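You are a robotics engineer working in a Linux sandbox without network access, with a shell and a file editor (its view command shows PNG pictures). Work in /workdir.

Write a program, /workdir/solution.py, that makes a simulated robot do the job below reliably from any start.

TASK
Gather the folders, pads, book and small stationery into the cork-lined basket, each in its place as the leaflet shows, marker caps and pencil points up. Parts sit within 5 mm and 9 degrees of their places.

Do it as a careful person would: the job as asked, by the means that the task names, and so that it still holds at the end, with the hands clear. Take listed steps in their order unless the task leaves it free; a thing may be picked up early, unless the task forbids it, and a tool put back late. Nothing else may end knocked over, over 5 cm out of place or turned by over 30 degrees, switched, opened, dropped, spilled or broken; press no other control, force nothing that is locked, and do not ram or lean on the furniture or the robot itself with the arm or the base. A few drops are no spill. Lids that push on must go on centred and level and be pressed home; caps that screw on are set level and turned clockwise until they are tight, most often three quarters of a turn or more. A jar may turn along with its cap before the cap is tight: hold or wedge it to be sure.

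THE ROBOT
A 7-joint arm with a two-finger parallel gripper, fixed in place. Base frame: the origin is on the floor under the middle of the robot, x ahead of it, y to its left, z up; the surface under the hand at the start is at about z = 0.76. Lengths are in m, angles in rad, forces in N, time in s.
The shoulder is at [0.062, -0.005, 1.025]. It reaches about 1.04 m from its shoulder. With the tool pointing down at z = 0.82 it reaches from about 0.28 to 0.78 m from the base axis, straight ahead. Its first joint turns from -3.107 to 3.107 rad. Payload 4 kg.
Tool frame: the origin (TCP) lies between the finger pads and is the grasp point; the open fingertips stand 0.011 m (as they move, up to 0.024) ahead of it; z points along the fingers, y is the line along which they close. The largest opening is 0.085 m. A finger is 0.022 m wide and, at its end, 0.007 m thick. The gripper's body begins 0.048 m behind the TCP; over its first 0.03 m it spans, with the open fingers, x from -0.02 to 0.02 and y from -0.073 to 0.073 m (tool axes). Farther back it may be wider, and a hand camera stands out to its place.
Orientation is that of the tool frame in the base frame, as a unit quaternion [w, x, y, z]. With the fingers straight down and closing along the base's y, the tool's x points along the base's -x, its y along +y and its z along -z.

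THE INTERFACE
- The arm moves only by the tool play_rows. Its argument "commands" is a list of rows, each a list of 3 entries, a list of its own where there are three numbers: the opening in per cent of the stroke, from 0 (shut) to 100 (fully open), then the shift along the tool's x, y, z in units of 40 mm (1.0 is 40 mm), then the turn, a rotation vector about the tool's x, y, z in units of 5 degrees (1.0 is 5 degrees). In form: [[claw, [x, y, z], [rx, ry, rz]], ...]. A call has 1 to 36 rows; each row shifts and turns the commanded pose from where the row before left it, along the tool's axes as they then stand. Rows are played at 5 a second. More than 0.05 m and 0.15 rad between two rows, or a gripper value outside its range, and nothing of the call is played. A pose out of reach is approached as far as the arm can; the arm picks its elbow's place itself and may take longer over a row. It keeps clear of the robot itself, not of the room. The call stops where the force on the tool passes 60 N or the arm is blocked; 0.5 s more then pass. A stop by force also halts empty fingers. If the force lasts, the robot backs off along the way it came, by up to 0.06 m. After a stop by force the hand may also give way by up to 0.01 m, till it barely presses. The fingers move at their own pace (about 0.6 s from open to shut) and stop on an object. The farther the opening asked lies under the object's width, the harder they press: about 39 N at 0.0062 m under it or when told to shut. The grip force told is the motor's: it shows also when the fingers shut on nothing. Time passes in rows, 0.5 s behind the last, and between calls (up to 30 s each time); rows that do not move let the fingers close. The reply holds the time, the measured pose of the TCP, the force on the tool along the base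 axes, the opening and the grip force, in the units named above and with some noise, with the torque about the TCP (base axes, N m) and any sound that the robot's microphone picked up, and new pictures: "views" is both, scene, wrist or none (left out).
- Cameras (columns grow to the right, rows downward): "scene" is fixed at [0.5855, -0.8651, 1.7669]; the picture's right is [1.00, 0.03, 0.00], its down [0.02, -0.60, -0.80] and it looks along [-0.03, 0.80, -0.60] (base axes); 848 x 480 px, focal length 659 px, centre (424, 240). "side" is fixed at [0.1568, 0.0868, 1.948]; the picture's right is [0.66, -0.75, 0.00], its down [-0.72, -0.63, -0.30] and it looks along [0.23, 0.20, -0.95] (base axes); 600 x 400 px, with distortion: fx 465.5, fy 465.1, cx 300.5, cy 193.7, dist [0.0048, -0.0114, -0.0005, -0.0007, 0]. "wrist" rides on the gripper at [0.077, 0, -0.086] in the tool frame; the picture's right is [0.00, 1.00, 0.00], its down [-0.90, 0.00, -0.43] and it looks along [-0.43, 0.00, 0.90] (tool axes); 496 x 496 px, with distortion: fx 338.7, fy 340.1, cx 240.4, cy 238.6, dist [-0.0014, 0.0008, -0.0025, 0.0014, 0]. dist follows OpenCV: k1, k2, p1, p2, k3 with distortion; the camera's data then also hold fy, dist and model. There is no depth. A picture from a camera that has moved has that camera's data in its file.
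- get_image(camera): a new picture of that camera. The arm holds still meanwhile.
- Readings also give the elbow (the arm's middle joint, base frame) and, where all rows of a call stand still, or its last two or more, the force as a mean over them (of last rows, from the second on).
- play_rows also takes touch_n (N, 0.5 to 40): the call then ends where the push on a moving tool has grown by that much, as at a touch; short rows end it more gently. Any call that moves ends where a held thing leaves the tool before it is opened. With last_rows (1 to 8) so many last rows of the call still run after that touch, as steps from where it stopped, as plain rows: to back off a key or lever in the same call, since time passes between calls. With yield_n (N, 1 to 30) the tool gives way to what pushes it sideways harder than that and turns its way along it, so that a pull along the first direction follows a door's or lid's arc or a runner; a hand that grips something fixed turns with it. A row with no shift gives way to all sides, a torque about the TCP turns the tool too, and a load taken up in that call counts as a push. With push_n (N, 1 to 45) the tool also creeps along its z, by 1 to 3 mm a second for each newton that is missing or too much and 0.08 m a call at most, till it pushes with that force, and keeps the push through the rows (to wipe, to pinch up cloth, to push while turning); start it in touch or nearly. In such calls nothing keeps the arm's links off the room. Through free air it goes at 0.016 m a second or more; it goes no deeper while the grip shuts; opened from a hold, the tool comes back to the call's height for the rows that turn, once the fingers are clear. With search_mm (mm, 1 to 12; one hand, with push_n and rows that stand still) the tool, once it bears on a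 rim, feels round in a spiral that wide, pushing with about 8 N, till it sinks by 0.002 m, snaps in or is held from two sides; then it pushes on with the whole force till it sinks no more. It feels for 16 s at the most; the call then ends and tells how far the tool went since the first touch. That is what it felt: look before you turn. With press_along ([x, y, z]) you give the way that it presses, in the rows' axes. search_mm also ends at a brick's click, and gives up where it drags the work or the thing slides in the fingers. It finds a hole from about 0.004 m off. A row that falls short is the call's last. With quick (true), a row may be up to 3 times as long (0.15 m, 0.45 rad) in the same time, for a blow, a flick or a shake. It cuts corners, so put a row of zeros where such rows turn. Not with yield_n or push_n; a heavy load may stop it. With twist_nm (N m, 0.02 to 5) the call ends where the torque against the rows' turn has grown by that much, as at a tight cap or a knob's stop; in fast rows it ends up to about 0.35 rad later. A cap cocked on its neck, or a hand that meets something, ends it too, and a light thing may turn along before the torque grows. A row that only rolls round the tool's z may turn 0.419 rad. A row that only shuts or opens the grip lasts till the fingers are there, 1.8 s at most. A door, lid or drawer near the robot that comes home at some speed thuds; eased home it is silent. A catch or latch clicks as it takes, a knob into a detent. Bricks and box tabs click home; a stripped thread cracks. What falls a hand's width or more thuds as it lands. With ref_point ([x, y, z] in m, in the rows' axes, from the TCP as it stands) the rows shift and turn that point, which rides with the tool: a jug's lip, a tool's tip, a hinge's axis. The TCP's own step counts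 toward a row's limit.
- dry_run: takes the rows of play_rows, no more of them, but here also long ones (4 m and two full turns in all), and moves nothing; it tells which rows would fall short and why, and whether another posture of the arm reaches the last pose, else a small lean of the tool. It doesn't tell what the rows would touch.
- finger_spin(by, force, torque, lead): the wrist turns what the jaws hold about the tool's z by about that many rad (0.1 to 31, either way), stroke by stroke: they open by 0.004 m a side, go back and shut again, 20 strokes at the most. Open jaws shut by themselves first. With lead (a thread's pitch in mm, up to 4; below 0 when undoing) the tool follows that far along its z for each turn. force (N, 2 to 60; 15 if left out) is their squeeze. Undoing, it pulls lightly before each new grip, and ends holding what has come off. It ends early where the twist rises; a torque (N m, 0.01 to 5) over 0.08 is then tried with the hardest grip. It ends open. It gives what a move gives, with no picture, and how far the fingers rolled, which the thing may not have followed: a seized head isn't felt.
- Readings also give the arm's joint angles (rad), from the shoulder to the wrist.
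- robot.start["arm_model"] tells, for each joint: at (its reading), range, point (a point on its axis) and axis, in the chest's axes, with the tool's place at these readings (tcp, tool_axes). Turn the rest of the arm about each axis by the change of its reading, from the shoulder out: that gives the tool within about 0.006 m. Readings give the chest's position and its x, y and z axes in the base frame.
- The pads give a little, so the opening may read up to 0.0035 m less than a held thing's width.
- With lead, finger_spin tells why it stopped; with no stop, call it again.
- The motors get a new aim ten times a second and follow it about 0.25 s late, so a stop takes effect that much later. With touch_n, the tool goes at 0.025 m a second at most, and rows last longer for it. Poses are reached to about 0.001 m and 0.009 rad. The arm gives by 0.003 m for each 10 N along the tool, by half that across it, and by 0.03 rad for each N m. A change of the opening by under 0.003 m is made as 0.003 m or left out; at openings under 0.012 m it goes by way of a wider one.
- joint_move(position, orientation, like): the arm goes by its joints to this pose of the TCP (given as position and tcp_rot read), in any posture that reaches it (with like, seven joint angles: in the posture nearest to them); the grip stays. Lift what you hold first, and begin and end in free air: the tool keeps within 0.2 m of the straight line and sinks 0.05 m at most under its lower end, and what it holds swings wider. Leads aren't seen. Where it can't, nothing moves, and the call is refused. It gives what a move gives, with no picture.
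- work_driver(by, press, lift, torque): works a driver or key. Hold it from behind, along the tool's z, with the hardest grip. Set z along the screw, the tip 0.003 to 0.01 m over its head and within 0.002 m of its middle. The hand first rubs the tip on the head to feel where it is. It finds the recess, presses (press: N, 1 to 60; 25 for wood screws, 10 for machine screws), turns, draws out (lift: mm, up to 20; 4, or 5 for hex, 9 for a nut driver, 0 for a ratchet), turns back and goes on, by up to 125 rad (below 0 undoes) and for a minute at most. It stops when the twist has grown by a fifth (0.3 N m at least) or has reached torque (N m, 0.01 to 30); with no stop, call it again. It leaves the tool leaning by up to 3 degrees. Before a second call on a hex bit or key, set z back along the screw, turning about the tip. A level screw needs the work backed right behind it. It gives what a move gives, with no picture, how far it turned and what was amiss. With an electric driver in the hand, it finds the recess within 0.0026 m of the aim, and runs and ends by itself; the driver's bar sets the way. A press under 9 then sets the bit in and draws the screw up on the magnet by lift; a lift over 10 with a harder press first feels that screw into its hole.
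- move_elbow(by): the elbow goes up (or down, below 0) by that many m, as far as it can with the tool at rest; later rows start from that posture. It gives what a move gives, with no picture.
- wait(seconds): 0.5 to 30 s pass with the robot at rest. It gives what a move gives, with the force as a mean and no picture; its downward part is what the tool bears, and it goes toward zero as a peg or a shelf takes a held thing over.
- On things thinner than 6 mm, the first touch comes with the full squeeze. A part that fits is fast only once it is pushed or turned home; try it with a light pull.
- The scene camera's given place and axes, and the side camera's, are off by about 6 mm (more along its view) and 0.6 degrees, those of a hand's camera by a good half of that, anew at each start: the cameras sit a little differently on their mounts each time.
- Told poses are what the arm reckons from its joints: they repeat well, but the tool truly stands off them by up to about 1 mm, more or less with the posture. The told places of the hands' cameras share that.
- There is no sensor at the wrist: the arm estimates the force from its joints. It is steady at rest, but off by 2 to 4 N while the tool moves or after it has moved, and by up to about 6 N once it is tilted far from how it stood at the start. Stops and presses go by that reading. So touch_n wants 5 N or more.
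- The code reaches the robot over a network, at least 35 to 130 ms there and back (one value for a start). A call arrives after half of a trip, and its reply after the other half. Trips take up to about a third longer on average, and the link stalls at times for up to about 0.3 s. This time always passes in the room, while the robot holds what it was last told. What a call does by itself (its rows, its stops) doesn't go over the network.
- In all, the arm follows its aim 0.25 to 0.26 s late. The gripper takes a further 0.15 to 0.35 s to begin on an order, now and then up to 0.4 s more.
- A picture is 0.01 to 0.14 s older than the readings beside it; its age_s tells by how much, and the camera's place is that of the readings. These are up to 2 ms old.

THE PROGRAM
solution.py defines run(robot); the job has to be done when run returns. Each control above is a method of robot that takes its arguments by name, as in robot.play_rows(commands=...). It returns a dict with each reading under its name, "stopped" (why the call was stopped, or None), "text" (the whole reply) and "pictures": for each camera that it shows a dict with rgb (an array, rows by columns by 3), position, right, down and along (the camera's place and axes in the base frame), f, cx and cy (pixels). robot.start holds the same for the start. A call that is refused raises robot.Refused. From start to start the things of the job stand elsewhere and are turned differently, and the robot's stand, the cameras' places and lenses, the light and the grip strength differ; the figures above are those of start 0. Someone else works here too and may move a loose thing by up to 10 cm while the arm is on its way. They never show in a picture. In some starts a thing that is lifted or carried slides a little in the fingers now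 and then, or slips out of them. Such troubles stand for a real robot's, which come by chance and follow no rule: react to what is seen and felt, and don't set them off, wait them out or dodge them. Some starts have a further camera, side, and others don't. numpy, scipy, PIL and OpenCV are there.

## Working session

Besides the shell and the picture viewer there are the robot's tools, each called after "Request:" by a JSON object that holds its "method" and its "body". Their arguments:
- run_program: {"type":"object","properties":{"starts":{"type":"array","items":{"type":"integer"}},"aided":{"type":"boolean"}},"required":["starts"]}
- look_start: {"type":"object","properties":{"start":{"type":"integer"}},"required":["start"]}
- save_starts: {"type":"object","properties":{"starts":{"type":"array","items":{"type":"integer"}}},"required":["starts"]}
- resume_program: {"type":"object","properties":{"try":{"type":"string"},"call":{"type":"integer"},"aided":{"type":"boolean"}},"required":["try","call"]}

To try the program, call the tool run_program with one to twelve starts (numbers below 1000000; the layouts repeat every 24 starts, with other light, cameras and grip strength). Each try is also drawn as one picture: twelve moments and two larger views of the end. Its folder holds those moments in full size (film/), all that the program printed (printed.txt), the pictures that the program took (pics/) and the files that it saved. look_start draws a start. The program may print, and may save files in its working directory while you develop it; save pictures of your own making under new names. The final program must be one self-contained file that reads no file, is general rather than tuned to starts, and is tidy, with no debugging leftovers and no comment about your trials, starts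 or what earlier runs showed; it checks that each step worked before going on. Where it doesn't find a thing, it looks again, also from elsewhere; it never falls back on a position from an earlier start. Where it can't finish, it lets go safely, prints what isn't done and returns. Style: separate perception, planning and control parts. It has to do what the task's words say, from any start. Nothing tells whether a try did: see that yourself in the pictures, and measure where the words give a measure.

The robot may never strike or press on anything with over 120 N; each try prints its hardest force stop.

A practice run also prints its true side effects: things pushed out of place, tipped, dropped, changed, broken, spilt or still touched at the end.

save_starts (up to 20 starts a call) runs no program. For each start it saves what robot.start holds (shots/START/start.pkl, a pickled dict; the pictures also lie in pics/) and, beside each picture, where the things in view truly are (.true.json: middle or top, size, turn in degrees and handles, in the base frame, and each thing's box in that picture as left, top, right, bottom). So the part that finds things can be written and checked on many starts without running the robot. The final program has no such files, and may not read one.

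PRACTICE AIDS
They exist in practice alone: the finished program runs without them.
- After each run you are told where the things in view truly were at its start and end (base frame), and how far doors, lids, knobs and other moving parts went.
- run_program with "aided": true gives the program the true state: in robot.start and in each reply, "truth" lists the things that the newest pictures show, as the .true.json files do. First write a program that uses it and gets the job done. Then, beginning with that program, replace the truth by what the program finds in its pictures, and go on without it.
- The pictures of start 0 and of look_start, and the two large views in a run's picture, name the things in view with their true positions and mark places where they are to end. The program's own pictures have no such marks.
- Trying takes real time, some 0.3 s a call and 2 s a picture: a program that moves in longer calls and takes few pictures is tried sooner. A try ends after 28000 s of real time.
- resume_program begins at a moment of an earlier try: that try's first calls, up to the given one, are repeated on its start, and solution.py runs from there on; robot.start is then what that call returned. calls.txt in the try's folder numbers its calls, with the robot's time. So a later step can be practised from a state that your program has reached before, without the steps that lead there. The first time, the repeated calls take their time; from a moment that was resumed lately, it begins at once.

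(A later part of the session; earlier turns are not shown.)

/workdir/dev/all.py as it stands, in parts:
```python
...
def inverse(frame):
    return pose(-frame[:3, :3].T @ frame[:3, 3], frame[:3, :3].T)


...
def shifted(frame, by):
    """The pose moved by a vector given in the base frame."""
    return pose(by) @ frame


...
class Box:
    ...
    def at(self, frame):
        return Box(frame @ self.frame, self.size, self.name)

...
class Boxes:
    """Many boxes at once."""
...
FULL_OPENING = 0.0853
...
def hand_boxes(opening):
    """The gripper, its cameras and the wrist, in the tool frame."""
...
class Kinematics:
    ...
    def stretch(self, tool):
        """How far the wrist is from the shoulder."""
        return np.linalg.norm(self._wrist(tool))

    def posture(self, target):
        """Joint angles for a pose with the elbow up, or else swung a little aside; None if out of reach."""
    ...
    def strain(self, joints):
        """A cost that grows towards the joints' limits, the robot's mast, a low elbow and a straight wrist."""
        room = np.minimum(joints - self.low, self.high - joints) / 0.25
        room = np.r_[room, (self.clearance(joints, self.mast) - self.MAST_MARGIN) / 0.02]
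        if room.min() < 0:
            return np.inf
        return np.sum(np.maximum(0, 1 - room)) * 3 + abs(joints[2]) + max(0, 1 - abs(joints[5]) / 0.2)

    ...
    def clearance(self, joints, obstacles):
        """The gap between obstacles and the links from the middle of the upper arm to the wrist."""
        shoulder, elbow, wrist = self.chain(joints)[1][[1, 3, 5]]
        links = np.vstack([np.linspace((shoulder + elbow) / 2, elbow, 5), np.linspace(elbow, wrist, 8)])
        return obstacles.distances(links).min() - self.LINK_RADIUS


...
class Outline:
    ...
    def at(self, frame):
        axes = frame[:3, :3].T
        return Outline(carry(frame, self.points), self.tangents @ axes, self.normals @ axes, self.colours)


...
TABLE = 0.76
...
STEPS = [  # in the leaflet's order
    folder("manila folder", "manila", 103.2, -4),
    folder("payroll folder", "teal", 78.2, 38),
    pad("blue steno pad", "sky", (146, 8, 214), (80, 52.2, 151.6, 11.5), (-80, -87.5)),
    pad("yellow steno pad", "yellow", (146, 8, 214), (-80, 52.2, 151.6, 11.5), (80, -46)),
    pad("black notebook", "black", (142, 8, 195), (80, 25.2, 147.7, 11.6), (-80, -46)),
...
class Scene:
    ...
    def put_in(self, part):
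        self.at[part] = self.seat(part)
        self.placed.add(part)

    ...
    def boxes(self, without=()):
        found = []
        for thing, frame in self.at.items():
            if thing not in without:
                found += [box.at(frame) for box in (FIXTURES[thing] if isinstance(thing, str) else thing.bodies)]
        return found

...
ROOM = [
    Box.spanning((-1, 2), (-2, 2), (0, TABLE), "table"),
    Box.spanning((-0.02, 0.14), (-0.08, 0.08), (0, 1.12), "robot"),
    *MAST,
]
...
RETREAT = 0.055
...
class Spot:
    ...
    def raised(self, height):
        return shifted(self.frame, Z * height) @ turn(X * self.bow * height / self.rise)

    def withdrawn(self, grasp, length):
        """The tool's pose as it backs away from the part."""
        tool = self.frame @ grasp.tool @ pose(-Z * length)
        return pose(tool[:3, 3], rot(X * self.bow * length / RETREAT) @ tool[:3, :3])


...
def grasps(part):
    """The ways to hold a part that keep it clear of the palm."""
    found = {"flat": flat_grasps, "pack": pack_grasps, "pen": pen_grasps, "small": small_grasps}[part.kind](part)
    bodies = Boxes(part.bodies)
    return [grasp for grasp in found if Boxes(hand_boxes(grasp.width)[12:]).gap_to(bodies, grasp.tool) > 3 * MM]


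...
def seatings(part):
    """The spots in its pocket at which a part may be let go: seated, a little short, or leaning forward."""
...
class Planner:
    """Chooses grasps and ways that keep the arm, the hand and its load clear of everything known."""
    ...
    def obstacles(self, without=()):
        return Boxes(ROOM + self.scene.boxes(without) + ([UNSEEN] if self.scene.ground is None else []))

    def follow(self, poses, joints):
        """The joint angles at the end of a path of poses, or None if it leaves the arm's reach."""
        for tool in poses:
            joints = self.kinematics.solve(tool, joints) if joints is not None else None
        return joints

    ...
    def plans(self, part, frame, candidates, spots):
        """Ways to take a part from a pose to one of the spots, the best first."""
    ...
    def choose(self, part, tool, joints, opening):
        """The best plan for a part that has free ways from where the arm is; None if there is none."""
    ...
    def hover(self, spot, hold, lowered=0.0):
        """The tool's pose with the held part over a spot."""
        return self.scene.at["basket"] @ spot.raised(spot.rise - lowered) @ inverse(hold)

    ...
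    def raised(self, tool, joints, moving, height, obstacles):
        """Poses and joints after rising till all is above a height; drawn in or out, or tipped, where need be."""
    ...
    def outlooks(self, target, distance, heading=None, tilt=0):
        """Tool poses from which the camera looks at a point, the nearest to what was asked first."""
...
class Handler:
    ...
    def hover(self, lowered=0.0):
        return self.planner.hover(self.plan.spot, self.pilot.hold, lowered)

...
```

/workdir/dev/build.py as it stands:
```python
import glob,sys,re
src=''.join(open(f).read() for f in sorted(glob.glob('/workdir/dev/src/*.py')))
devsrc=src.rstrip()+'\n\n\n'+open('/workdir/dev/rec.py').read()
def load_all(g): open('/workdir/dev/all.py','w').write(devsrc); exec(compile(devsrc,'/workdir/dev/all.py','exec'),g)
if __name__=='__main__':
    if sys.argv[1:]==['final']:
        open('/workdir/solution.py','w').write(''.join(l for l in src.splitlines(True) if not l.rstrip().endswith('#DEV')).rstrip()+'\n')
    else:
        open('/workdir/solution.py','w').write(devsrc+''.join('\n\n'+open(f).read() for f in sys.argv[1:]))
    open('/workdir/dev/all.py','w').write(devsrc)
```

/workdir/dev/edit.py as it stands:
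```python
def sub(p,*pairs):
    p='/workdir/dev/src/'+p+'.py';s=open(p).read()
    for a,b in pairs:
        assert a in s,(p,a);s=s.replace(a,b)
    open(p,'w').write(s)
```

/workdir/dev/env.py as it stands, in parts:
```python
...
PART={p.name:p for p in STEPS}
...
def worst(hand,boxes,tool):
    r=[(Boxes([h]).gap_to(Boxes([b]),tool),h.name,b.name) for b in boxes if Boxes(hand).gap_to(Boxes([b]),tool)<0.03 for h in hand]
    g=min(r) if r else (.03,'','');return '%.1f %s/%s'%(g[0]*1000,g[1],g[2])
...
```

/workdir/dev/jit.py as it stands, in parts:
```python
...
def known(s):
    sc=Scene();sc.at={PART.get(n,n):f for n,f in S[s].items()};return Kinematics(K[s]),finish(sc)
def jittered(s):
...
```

```bash
cd /workdir; cat dev/src/h_handler.py dev/src/i_job.py
```

```text
class Handler:
    """Takes the parts up and sets them down, checking each step."""

    NEAR = 0.035  # from where the last look is taken before a grasp

    def __init__(self, pilot, scout):
        self.pilot, self.scout = pilot, scout
        self.arm, self.planner, self.scene = pilot.arm, pilot.planner, scout.scene
        self.plan = None

    def fetch(self, part, sure):
        """Takes a part up. When it has only just been found, a poor sight of it is no reason to stop."""
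        if not any(self.approach(part, sure) for _ in range(3)):
            raise Trouble("it does not stay where it is seen")
        tool = self.scene.at[part] @ self.plan.take.tool
        if self.arm.feel([(tool, 3 * MM)]) or not self.arm.grip(self.plan.grasp.width):
            self.arm.set_opening(self.plan.grasp.wide)
            self.arm.glide([tool @ pose(-Z * STAND_OFF)], Arm.GENTLE)
            raise Trouble("the fingers did not get hold of it")
        trace("grip", width=self.arm.opening * 1000, want=self.plan.grasp.width * 1000)  #DEV
        self.pilot.load, self.pilot.hold = part, inverse(self.plan.grasp.tool)
        fault("lift", self, part)  #DEV
        self.arm.glide([shifted(tool, Z * self.plan.take.lift)], Arm.GENTLE)

    def approach(self, part, sure):
        """Brings the open hand close to a part, looking on the way. Tells whether the plan still stands."""
        arm, scene = self.arm, self.scene
        self.plan = plan = self.planner.choose(part, arm.aim, arm.joints, arm.opening)
        if plan is None:
            raise Trouble("there is no way to take it")
        trace("plan", cost=plan.cost, final=plan.spot.final, short=(plan.spot.frame[2, 3] + part.depth) * 1000, lean=np.degrees(np.arccos(min(1, plan.spot.frame[2, 2]))))  #DEV
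        stand_off = scene.at[part] @ plan.take.tool @ pose(-Z * STAND_OFF)
        self.pilot.go(stand_off, plan.grasp.wide)
        for near in (False, True):
            blocked = near and arm.feel([(scene.at[part] @ plan.take.tool @ pose(-Z * self.NEAR), 6 * MM)])
            found = track_part(scene, part, [self.pilot.look()])
            trace("near" if near else "track", fit=found, was=scene.at[part])  #DEV
            seen = found.holds(0.33)
            moved = seen and max(np.divide(gap(found.frame, scene.at[part]), (8 * MM, 8 * DEG))) > 1
            if blocked or (not sure and (not seen or (moved and part.holder))):
                arm.glide([stand_off], Arm.GENTLE)
                raise Trouble("it is not where it was")
            if seen:
                scene.at[part] = found.frame
            if moved:
                arm.glide([stand_off], Arm.GENTLE)
                return False
        arm.glide([scene.at[part] @ plan.take.tool @ pose(-Z * self.NEAR)], Arm.GENTLE)
        return True

    def hover(self, lowered=0.0):
        return self.planner.hover(self.plan.spot, self.pilot.hold, lowered)

    def deliver(self, part):
        """Takes the held part to the planned spot and lets it go there."""
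        if not self.plan.spot.final:
            self.set_down(part)
            return
        hovers = self.bring(part)
        if part.kind == "flat":
            inserted = (hovers and self.insert()) or any(self.square_up(part) and self.insert() for _ in range(3))
        else:
            inserted = hovers and any(self.insert(aside) for aside in self.feelers())
        if not inserted:
            raise Trouble("it does not go into its pocket")
        self.let_go()
        self.scene.put_in(part)

    def bring(self, part):
        """Brings the held part over its pocket, looking out for the basket on the way.

        Tells whether it hangs free there; it does not if it has slid far down in the fingers.
        """
        for sure in (False, True):
            self.pilot.go_over(self.hover())
            if self.scout.sees_basket() or sure:
                free = self.pilot.lower(self.hover())
                if not free and self.arm.aim[2, 3] > self.hover()[2, 3] + 0.04:
                    raise Trouble("the way down was not free")
                if self.scout.sees_basket() or sure:
                    return free
            trace("NOTE basket doubted")  #DEV
            self.scout.find_basket_again()
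            self.choose_spot(part, seatings(part))

    def choose_spot(self, part, spots):
        spot = self.planner.best_spot(self.plan.grasp, spots, self.planner.obstacles(without=[part]))
        if spot is None:
            raise Trouble("there is no way to set it down")
        self.plan.spot = spot

    def feelers(self):
        """Offsets at which to try a pocket; most lie along the pads, where the part may have slid."""
        across = unit(self.hover()[:3, 1] * [1, 1, 0])
        along = np.cross(across, Z)
        steps = [(0, 0), (2, 0), (-2, 0), (0, 1.5), (0, -1.5), (4.5, 0), (-4.5, 0)]
        return [(a * along + b * across) * MM for a, b in steps]

    def insert(self, aside=0 * Z):
        """Lowers the held part into its pocket and tells whether it went in; if not, it is lifted again."""
        arm, over = self.arm, shifted(self.hover(), aside)
        depth = self.plan.spot.rise - HOVER - 0.3 * MM

        def sunk_by(length):
            return shifted(self.hover(HOVER + length), aside)

        def sunk():
            return ((over - arm.tool) @ self.pilot.hold)[2, 3] - HOVER

        arm.glide([over], Arm.GENTLE)
        fault("insert", self, self.pilot.load)  #DEV
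        stopped = arm.feel([(sunk_by(-5 * MM), 3 * MM), (sunk_by(3 * MM), MM), (sunk_by(depth), 2 * MM)])
        if stopped and 8 * MM < sunk() < depth - 3 * MM:
            arm.shift(Z * 1.5 * MM)
            stopped = arm.feel([(sunk_by(depth), 1.5 * MM)])
        trace("insert", aside=aside * 1000, sunk=sunk() * 1000, of=depth * 1000, stopped=stopped)  #DEV
        if stopped and sunk() < max(3 * MM, depth - 0.012):
            arm.glide([over], Arm.GENTLE)
            return False
        return True

    def square_up(self, part):
        """Stands a folder or pad that has slid in the fingers on the cork before its slot, and takes it afresh.

        Tells whether there was room for that.
        """
        arm, pilot = self.arm, self.pilot
        standing = self.scene.at["basket"] @ pose((part.mouth[0], part.mouth[1] - part.mouth[3] / 2 - 8 * MM, 0))
        plan = next(self.planner.plans(part, standing, sighting_grasps(part, self.plan.grasp), seatings(part)), None)
        if plan is None:
            return False
        tool = standing @ inverse(pilot.hold)
        arm.shift(Z * 0.012)
        arm.glide([shifted(tool, Z * (arm.aim[2, 3] - tool[2, 3]))], Arm.GENTLE)
        arm.feel([(tool, 1.5 * MM)], 2 * TOUCH)
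        trace("stand", short=(arm.tool[2, 3] - tool[2, 3]) * 1000)  #DEV
        arm.set_opening(plan.grasp.ajar)
        arm.glide([shifted(tool, Z * 0.5 * MM), standing @ plan.grasp.tool], Arm.GENTLE)
        if not arm.grip(plan.grasp.width):
            raise Trouble("the fingers did not get hold of it")
        pilot.load = None
        slide = slide_of(part, pilot.look(), standing)
        trace("NOTE squared", slide=slide * 1000)  #DEV
        pilot.load, pilot.hold, self.plan = part, inverse(plan.grasp.tool) @ pose(X * slide), plan
        arm.shift(Z * HOVER)
        return True

    def set_down(self, part):
        """Puts the held part down at the planned spot outside the basket."""
        self.pilot.go(self.hover())
        self.arm.feel([(self.hover(self.plan.spot.rise), 1.5 * MM)], 6)
        self.let_go()
        self.scene.at[part] = self.scene.at["basket"] @ self.plan.spot.frame

    def put_aside(self, part):
        self.choose_spot(part, self.planner.parkings(part))
        self.set_down(part)

    def let_go(self):
        grasp, spot = self.plan.grasp, self.plan.spot
        self.arm.set_opening(grasp.ajar)
        self.pilot.load = self.pilot.hold = None
        self.arm.glide([self.arm.aim @ inverse(spot.withdrawn(grasp, 0)) @ spot.withdrawn(grasp, RETREAT)], Arm.GENTLE)

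    def note_drop(self, part):
        """After a slip: notes where the part should have come down, and takes the hand away."""
        scene, fallen = self.scene, self.arm.tool @ self.pilot.hold
        if np.linalg.norm((fallen - scene.at[part])[:2, 3]) > 0.03:
            scene.at[part] = shifted(fallen, Z * (TABLE - Boxes(part.bodies).lowest(fallen)))
        self.let_go()

    def abandon(self, part):
        """Frees the hand of a part that cannot be stowed: on a clear spot, or else straight down."""
        try:
            self.put_aside(part)
        except Trouble:
            if self.arm.holding:
                self.arm.feel([(shifted(self.arm.aim, Z * (TABLE - self.arm.aim[2, 3])), 3 * MM)], 6)
            if self.pilot.load:
                self.note_drop(part)

    def straighten(self, part):
        """Sets a leaning part upright by drawing its top along under a fingertip."""
        arm, nudge = self.arm, self.planner.nudge(part)
        if nudge is None:
            raise Trouble("there is no way to set it upright")
        touch, back = nudge
        self.pilot.go(shifted(touch, Z * 0.025), NARROW)
        met = arm.feel([(shifted(touch, Z * 7 * MM), 4 * MM), (shifted(touch, -Z * 4 * MM), 0.7 * MM)], 6)
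        trace("NOTE nudge", part=part.name, met=met, at=(arm.tool[2, 3] - touch[2, 3]) * 1000)  #DEV
        if met:
            arm.shift(-Z * 2.5 * MM, Arm.CREEP)
        arm.shift(back, Arm.CREEP)
        arm.shift(Z * 8 * MM, Arm.CREEP)
        arm.shift(Z * 0.02)


# ======================================================================================
# The job
# ======================================================================================


def neighbours(part):
    """The part, and the folders and pads that the fingers may brush as they let it go."""
    return [other for other in STEPS
            if other is part or (other.kind == part.kind == "flat" and abs(other.mouth[1] - part.mouth[1]) < 0.035)]


class Job:
    """Stows the parts in the leaflet's order and sees to it that they stay as they should."""

    ATTEMPTS = 6

    def __init__(self, robot):
        self.arm, self.scene = Arm(robot), Scene()
        self.pilot = Pilot(self.arm, Planner(self.arm.kinematics, self.scene))
        self.scout = Scout(self.pilot, self.scene)
        self.handler = Handler(self.pilot, self.scout)
        self.troubles = {}  # for each part that is amiss, what went wrong last

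    def run(self):
        self.explore()
        for part in STEPS:
            self.stow(part)
        for _ in range(3):
            trace("==== review", job=self)  #DEV
            for part in [part for part in STEPS if part not in self.scene.placed]:
                self.stow(part)
            if self.review(STEPS, self.scout.overview()):
                break
        trace("==== end", job=self)  #DEV
        self.pilot.view_of(self.scene.at["basket"][:3, 3], 0.5)

    def explore(self):
        scene = self.scene
        self.arm.shift(Z * max(0.01, TABLE + 0.39 - self.arm.aim[2, 3]), Arm.STEADY)
        self.scout.find_basket()
        self.scout.survey(["rack", "pen rest", "leaflet"] + [part for part in STEPS if part.kind == "small"])
        if "rack" not in scene.at:
            raise Trouble("the rack was not found")
        scene.ground = Delaunay([frame[:2, 3] for frame in scene.at.values()])

    def stow(self, part):
        """Gets one part into its pocket, mending what goes wrong on the way."""
        for _ in range(self.ATTEMPTS):
            trace("==== " + part.name, job=self)  #DEV
            try:
                sure = (part in self.troubles or part not in self.scene.at) and self.recover(part)
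                self.troubles.pop(part, None)
                if part not in self.scene.placed:
                    if not self.pilot.load:
                        self.handler.fetch(part, sure)
                    self.handler.deliver(part)
                if part in self.scene.placed:
                    self.review(neighbours(part), [self.pilot.look()], straighten=part.kind == "flat")
                if part in self.scene.placed:
                    return
            except Trouble as trouble:
                trace("TROUBLE", why=trouble)  #DEV
                self.arm.robot.get_image(camera="scene")  #DEV
                self.troubles[part] = trouble
        if self.pilot.load:
            self.handler.abandon(part)

    def recover(self, part):
        """Gets back to a known state after trouble. Tells whether the part has just been found."""
        if self.pilot.load and not self.arm.holding:
            self.handler.note_drop(part)
        if not self.pilot.load:
            self.scout.find_again(part)
            return True
        if self.scout.find_basket_again() > 3 * MM or part.kind == "flat":
            self.handler.choose_spot(part, seatings(part))
        else:
            self.handler.put_aside(part)
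        return False

    def review(self, parts, views, straighten=True):
        """Checks those of the parts that are in the basket, more closely where the views leave a doubt.

        Tells whether all was well without the hand's doing anything.
        """
        scene, well = self.scene, len(self.scene.placed) == len(STEPS)
        for part in [part for part in parts if part in scene.placed]:
            self.troubles.pop(part, None)
            found = track_seated(scene, part, views)
            trace("seated", fit=found, part=part.name, lean=scene.at["basket"][:3, :3].T @ scene.lean(part, found.frame) * 1000)  #DEV
            if not shows_seated(part, found) or (straighten and scene.leans(part, found.frame, 0.7)):
                try:
                    well &= self.settle(part, straighten)
                except Trouble as trouble:
                    trace("TROUBLE", why=trouble)  #DEV
                    self.troubles[part], well = trouble, False
        return well

    def settle(self, part, straighten):
        """Makes sure that a part is in its pocket and sets it upright. Tells whether it needed nothing."""
        for nudges in range(4):
            if not self.scout.inspect(part):
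                self.scene.placed.remove(part)
                raise Trouble("it is not seen in its pocket")
            if not (straighten and self.scene.leans(part, self.scene.at[part])):
                return nudges == 0
            self.handler.straighten(part)
        raise Trouble("it does not stay upright")

    def report(self):
        for part in STEPS:
            if part not in self.scene.placed or part in self.troubles:
                print(f"Not done: the {part.name} ({self.troubles.get(part, 'its turn did not come')}).")


def run(robot):
    robot = Recorder(robot)  #DEV
    job = Job(robot)
    try:
        job.run()
    except Trouble as trouble:
        print(f"Stopped: {trouble}.")
    finally:  #DEV
        robot.save()  #DEV
    job.report()
```

```bash
cd /workdir; kill 5588; cd dev; sed -i 's|end=sc.at\[.basket.\]@a.spot.frame@a.grasp.tool;tool=end@pose(-Z\*RETREAT);q=P.follow(\[tool\],k.posture(end));op=a.grasp.ajar|end=sc.at["basket"]@a.spot.frame@a.grasp.tool;tool=sc.at["basket"]@a.spot.withdrawn(a.grasp,RETREAT);q=P.follow([end,tool],k.posture(P.hover(a.spot,inverse(a.grasp.tool))));op=a.grasp.ajar|' jit.py; grep -n withdrawn jit.py
cat > t20.py <<'E'
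from jit import *
s=int(sys.argv[1]);k,sc=known(s) if s<100 else jittered(s);P=Planner(k,sc);p=PART[sys.argv[2]]
for q in STEPS:
    if q is p: break
    sc.put_in(q)
tool=next(P.outlooks(sc.at['basket'][:3,3],.45));q=k.posture(tool)
a=P.choose(p,tool,q,FULL_OPENING)
if a is None:
    ob=P.obstacles([p]);bx=ROOM+sc.boxes([p])
    for pl in itertools.islice(P.plans(p,sc.at[p],grasps(p),seatings(p)),5): print('plan',pl.cost)
    sys.exit()
end=sc.at['basket']@a.spot.frame@a.grasp.tool;tool=sc.at["basket"]@a.spot.withdrawn(a.grasp,RETREAT);q=P.follow([end,tool],k.posture(P.hover(a.spot,inverse(a.grasp.tool))));sc.put_in(p)
print(a.cost,a.spot.bow,tool,q,k.strain(q),k.stretch(tool));ob=P.obstacles();bx=ROOM+sc.boxes();hb=hand_boxes(a.grasp.ajar);H=Boxes(hb)
print(worst(hb,bx,tool),k.clearance(q,ob))
for h in TABLE+np.array([0, 0.09, 0.13, 0.18, 0.22, 0.245, 0.265, 0.3, 0.36]):
    print(h,len(list(P.raised(tool,q,H,h,ob))))
for dz in np.arange(0,.25,.02):
    t=shifted(tool,Z*dz);q=P.follow([t],q);print('%.2f'%dz,worst(hb,bx,t),q)
E
time python3 t20.py 9 "manila folder"
```

```text
30:            end=sc.at["basket"]@a.spot.frame@a.grasp.tool;tool=sc.at["basket"]@a.spot.withdrawn(a.grasp,RETREAT);q=P.follow([end,tool],k.posture(P.hover(a.spot,inverse(a.grasp.tool))));op=a.grasp.ajar
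6.134000826656948 0.08726646259971647 [[ 0.5796 -0.7022  0.4136  0.492 ]
 [-0.645  -0.7054 -0.2938  0.4979]
 [ 0.498  -0.0965 -0.8618  1.0395]
 [ 0.      0.      0.      1.    ]] [ 1.094   0.9929  0.0099  0.4129  0.5315  1.7821 -1.7956] 1.056041301561317 0.724672712796201
19.4 pad/manila folder 0.022015472005826882
0.76 1
0.85 1
0.89 1
0.94 1
0.98 1
1.005 1
1.025 28
1.06 19
1.12 12
0.00 19.4 pad/manila folder [ 1.094   0.9929  0.0099  0.4129  0.5315  1.7821 -1.7956]
0.02 30.0 / [ 1.0945  1.0218  0.0181  0.2851  0.5372  1.8662 -1.7419]
0.04 30.0 / None
0.06 30.0 / None
0.08 30.0 / None
0.10 30.0 / None
0.12 30.0 / None
0.14 30.0 / None
0.16 30.0 / None
0.18 30.0 / None
0.20 30.0 / None
0.22 30.0 / None
0.24 30.0 / None
real	0m14.929s
user	0m14.690s
sys	0m0.103s
```

```bash
cd /workdir/dev; python3 - <<'E'
from edit import sub
sub('e_planning',("""        if self.follow([start], joints) is None:
            joints = self.kinematics.posture(start)
""","""        if self.follow([start], joints) is None and (eased := self.kinematics.posture(start)) is not None:
            joints = eased
"""))
E
cd ..; python3 dev/build.py; cd dev; time python3 jit.py 9 | tail -22
```

```text
manila folder 6.1 (g1.7 t0.5 s4.0) tilt 30 tip x6 bite 22 short 0 lean 0.5 13s
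payroll folder 6.6 (g1.7 t0.5 s4.5) tilt 30 tip x6 bite 22 short 6 lean 0.5 6s
blue steno pad 3.9 (g0.3 t0.0 s3.5) tilt 0 tip x0 bite 24 short 6 lean 0.5 2s
yellow steno pad 3.5 (g0.3 t0.0 s3.2) tilt 10 tip x2 bite 24 short 9 lean 0.5 1s
black notebook 4.2 (g0.3 t0.0 s3.9) tilt 0 tip x0 bite 24 short 18 lean 0.0 1s
red notebook 4.7 (g0.3 t0.0 s4.4) tilt 10 tip x2 bite 24 short 18 lean 0.5 1s
battery pack 0.9 (g0.0 t0.1 s0.8) tilt 30 tip x0 bite 73 short 0 lean 0.0 0s
book 3.1 (g0.3 t0.0 s2.8) tilt 0 tip x0 bite 24 short 12 lean 0.5 1s
left pencil 2.1 (g2.0 t0.1 s0.0) tilt 85 tip x7 bite 68 short 0 lean 0.0 1s
right pencil 3.6 (g2.5 t0.3 s0.9) tilt 90 tip x8 bite 68 short 0 lean 0.0 1s
red marker 5.0 (g2.0 t1.1 s1.9) tilt 85 tip x7 bite 49 short 9 lean 0.0 1s
green marker 4.4 (g2.5 t1.0 s0.9) tilt 90 tip x8 bite 48 short 2 lean 0.0 1s
blue marker 2.1 (g2.0 t0.0 s0.1) tilt 85 tip x7 bite 49 short 0 lean 0.0 1s
yellow stapler 8.7 (g1.8 t5.2 s1.7) tilt 0 tip x0 bite 16 short 3 lean 6.0 3s
red stapler 8.5 (g2.4 t2.4 s3.6) tilt 0 tip x0 bite 13 short 5 lean 18.0 3s
teal charger 3.1 (g2.5 t0.6 s0.0) tilt 10 tip x-1 bite 16 short 0 lean 0.0 1s
grey charger 2.4 (g2.3 t0.0 s0.1) tilt 20 tip x3 bite 19 short 0 lean 0.0 1s
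glue stick 0.0 (g0.0 t0.0 s0.0) tilt 0 tip x0 bite 25 short 0 lean 0.0 0s
pink cube 3.2 (g2.4 t0.0 s0.8) tilt 0 tip x0 bite 13 short 4 lean 0.0 2s
staple box 1.2 (g0.0 t0.0 s1.2) tilt 0 tip x0 bite 25 short 6 lean 0.0 0s
9 41s 
real	0m41.789s
user	0m41.849s
sys	0m0.058s
```

```bash
cd /workdir/dev; (nohup nice -n 19 python3 jit.py 104 109 119 129 105 > /tmp/ja.txt 2>&1 &)
```

```text
(no output)
```

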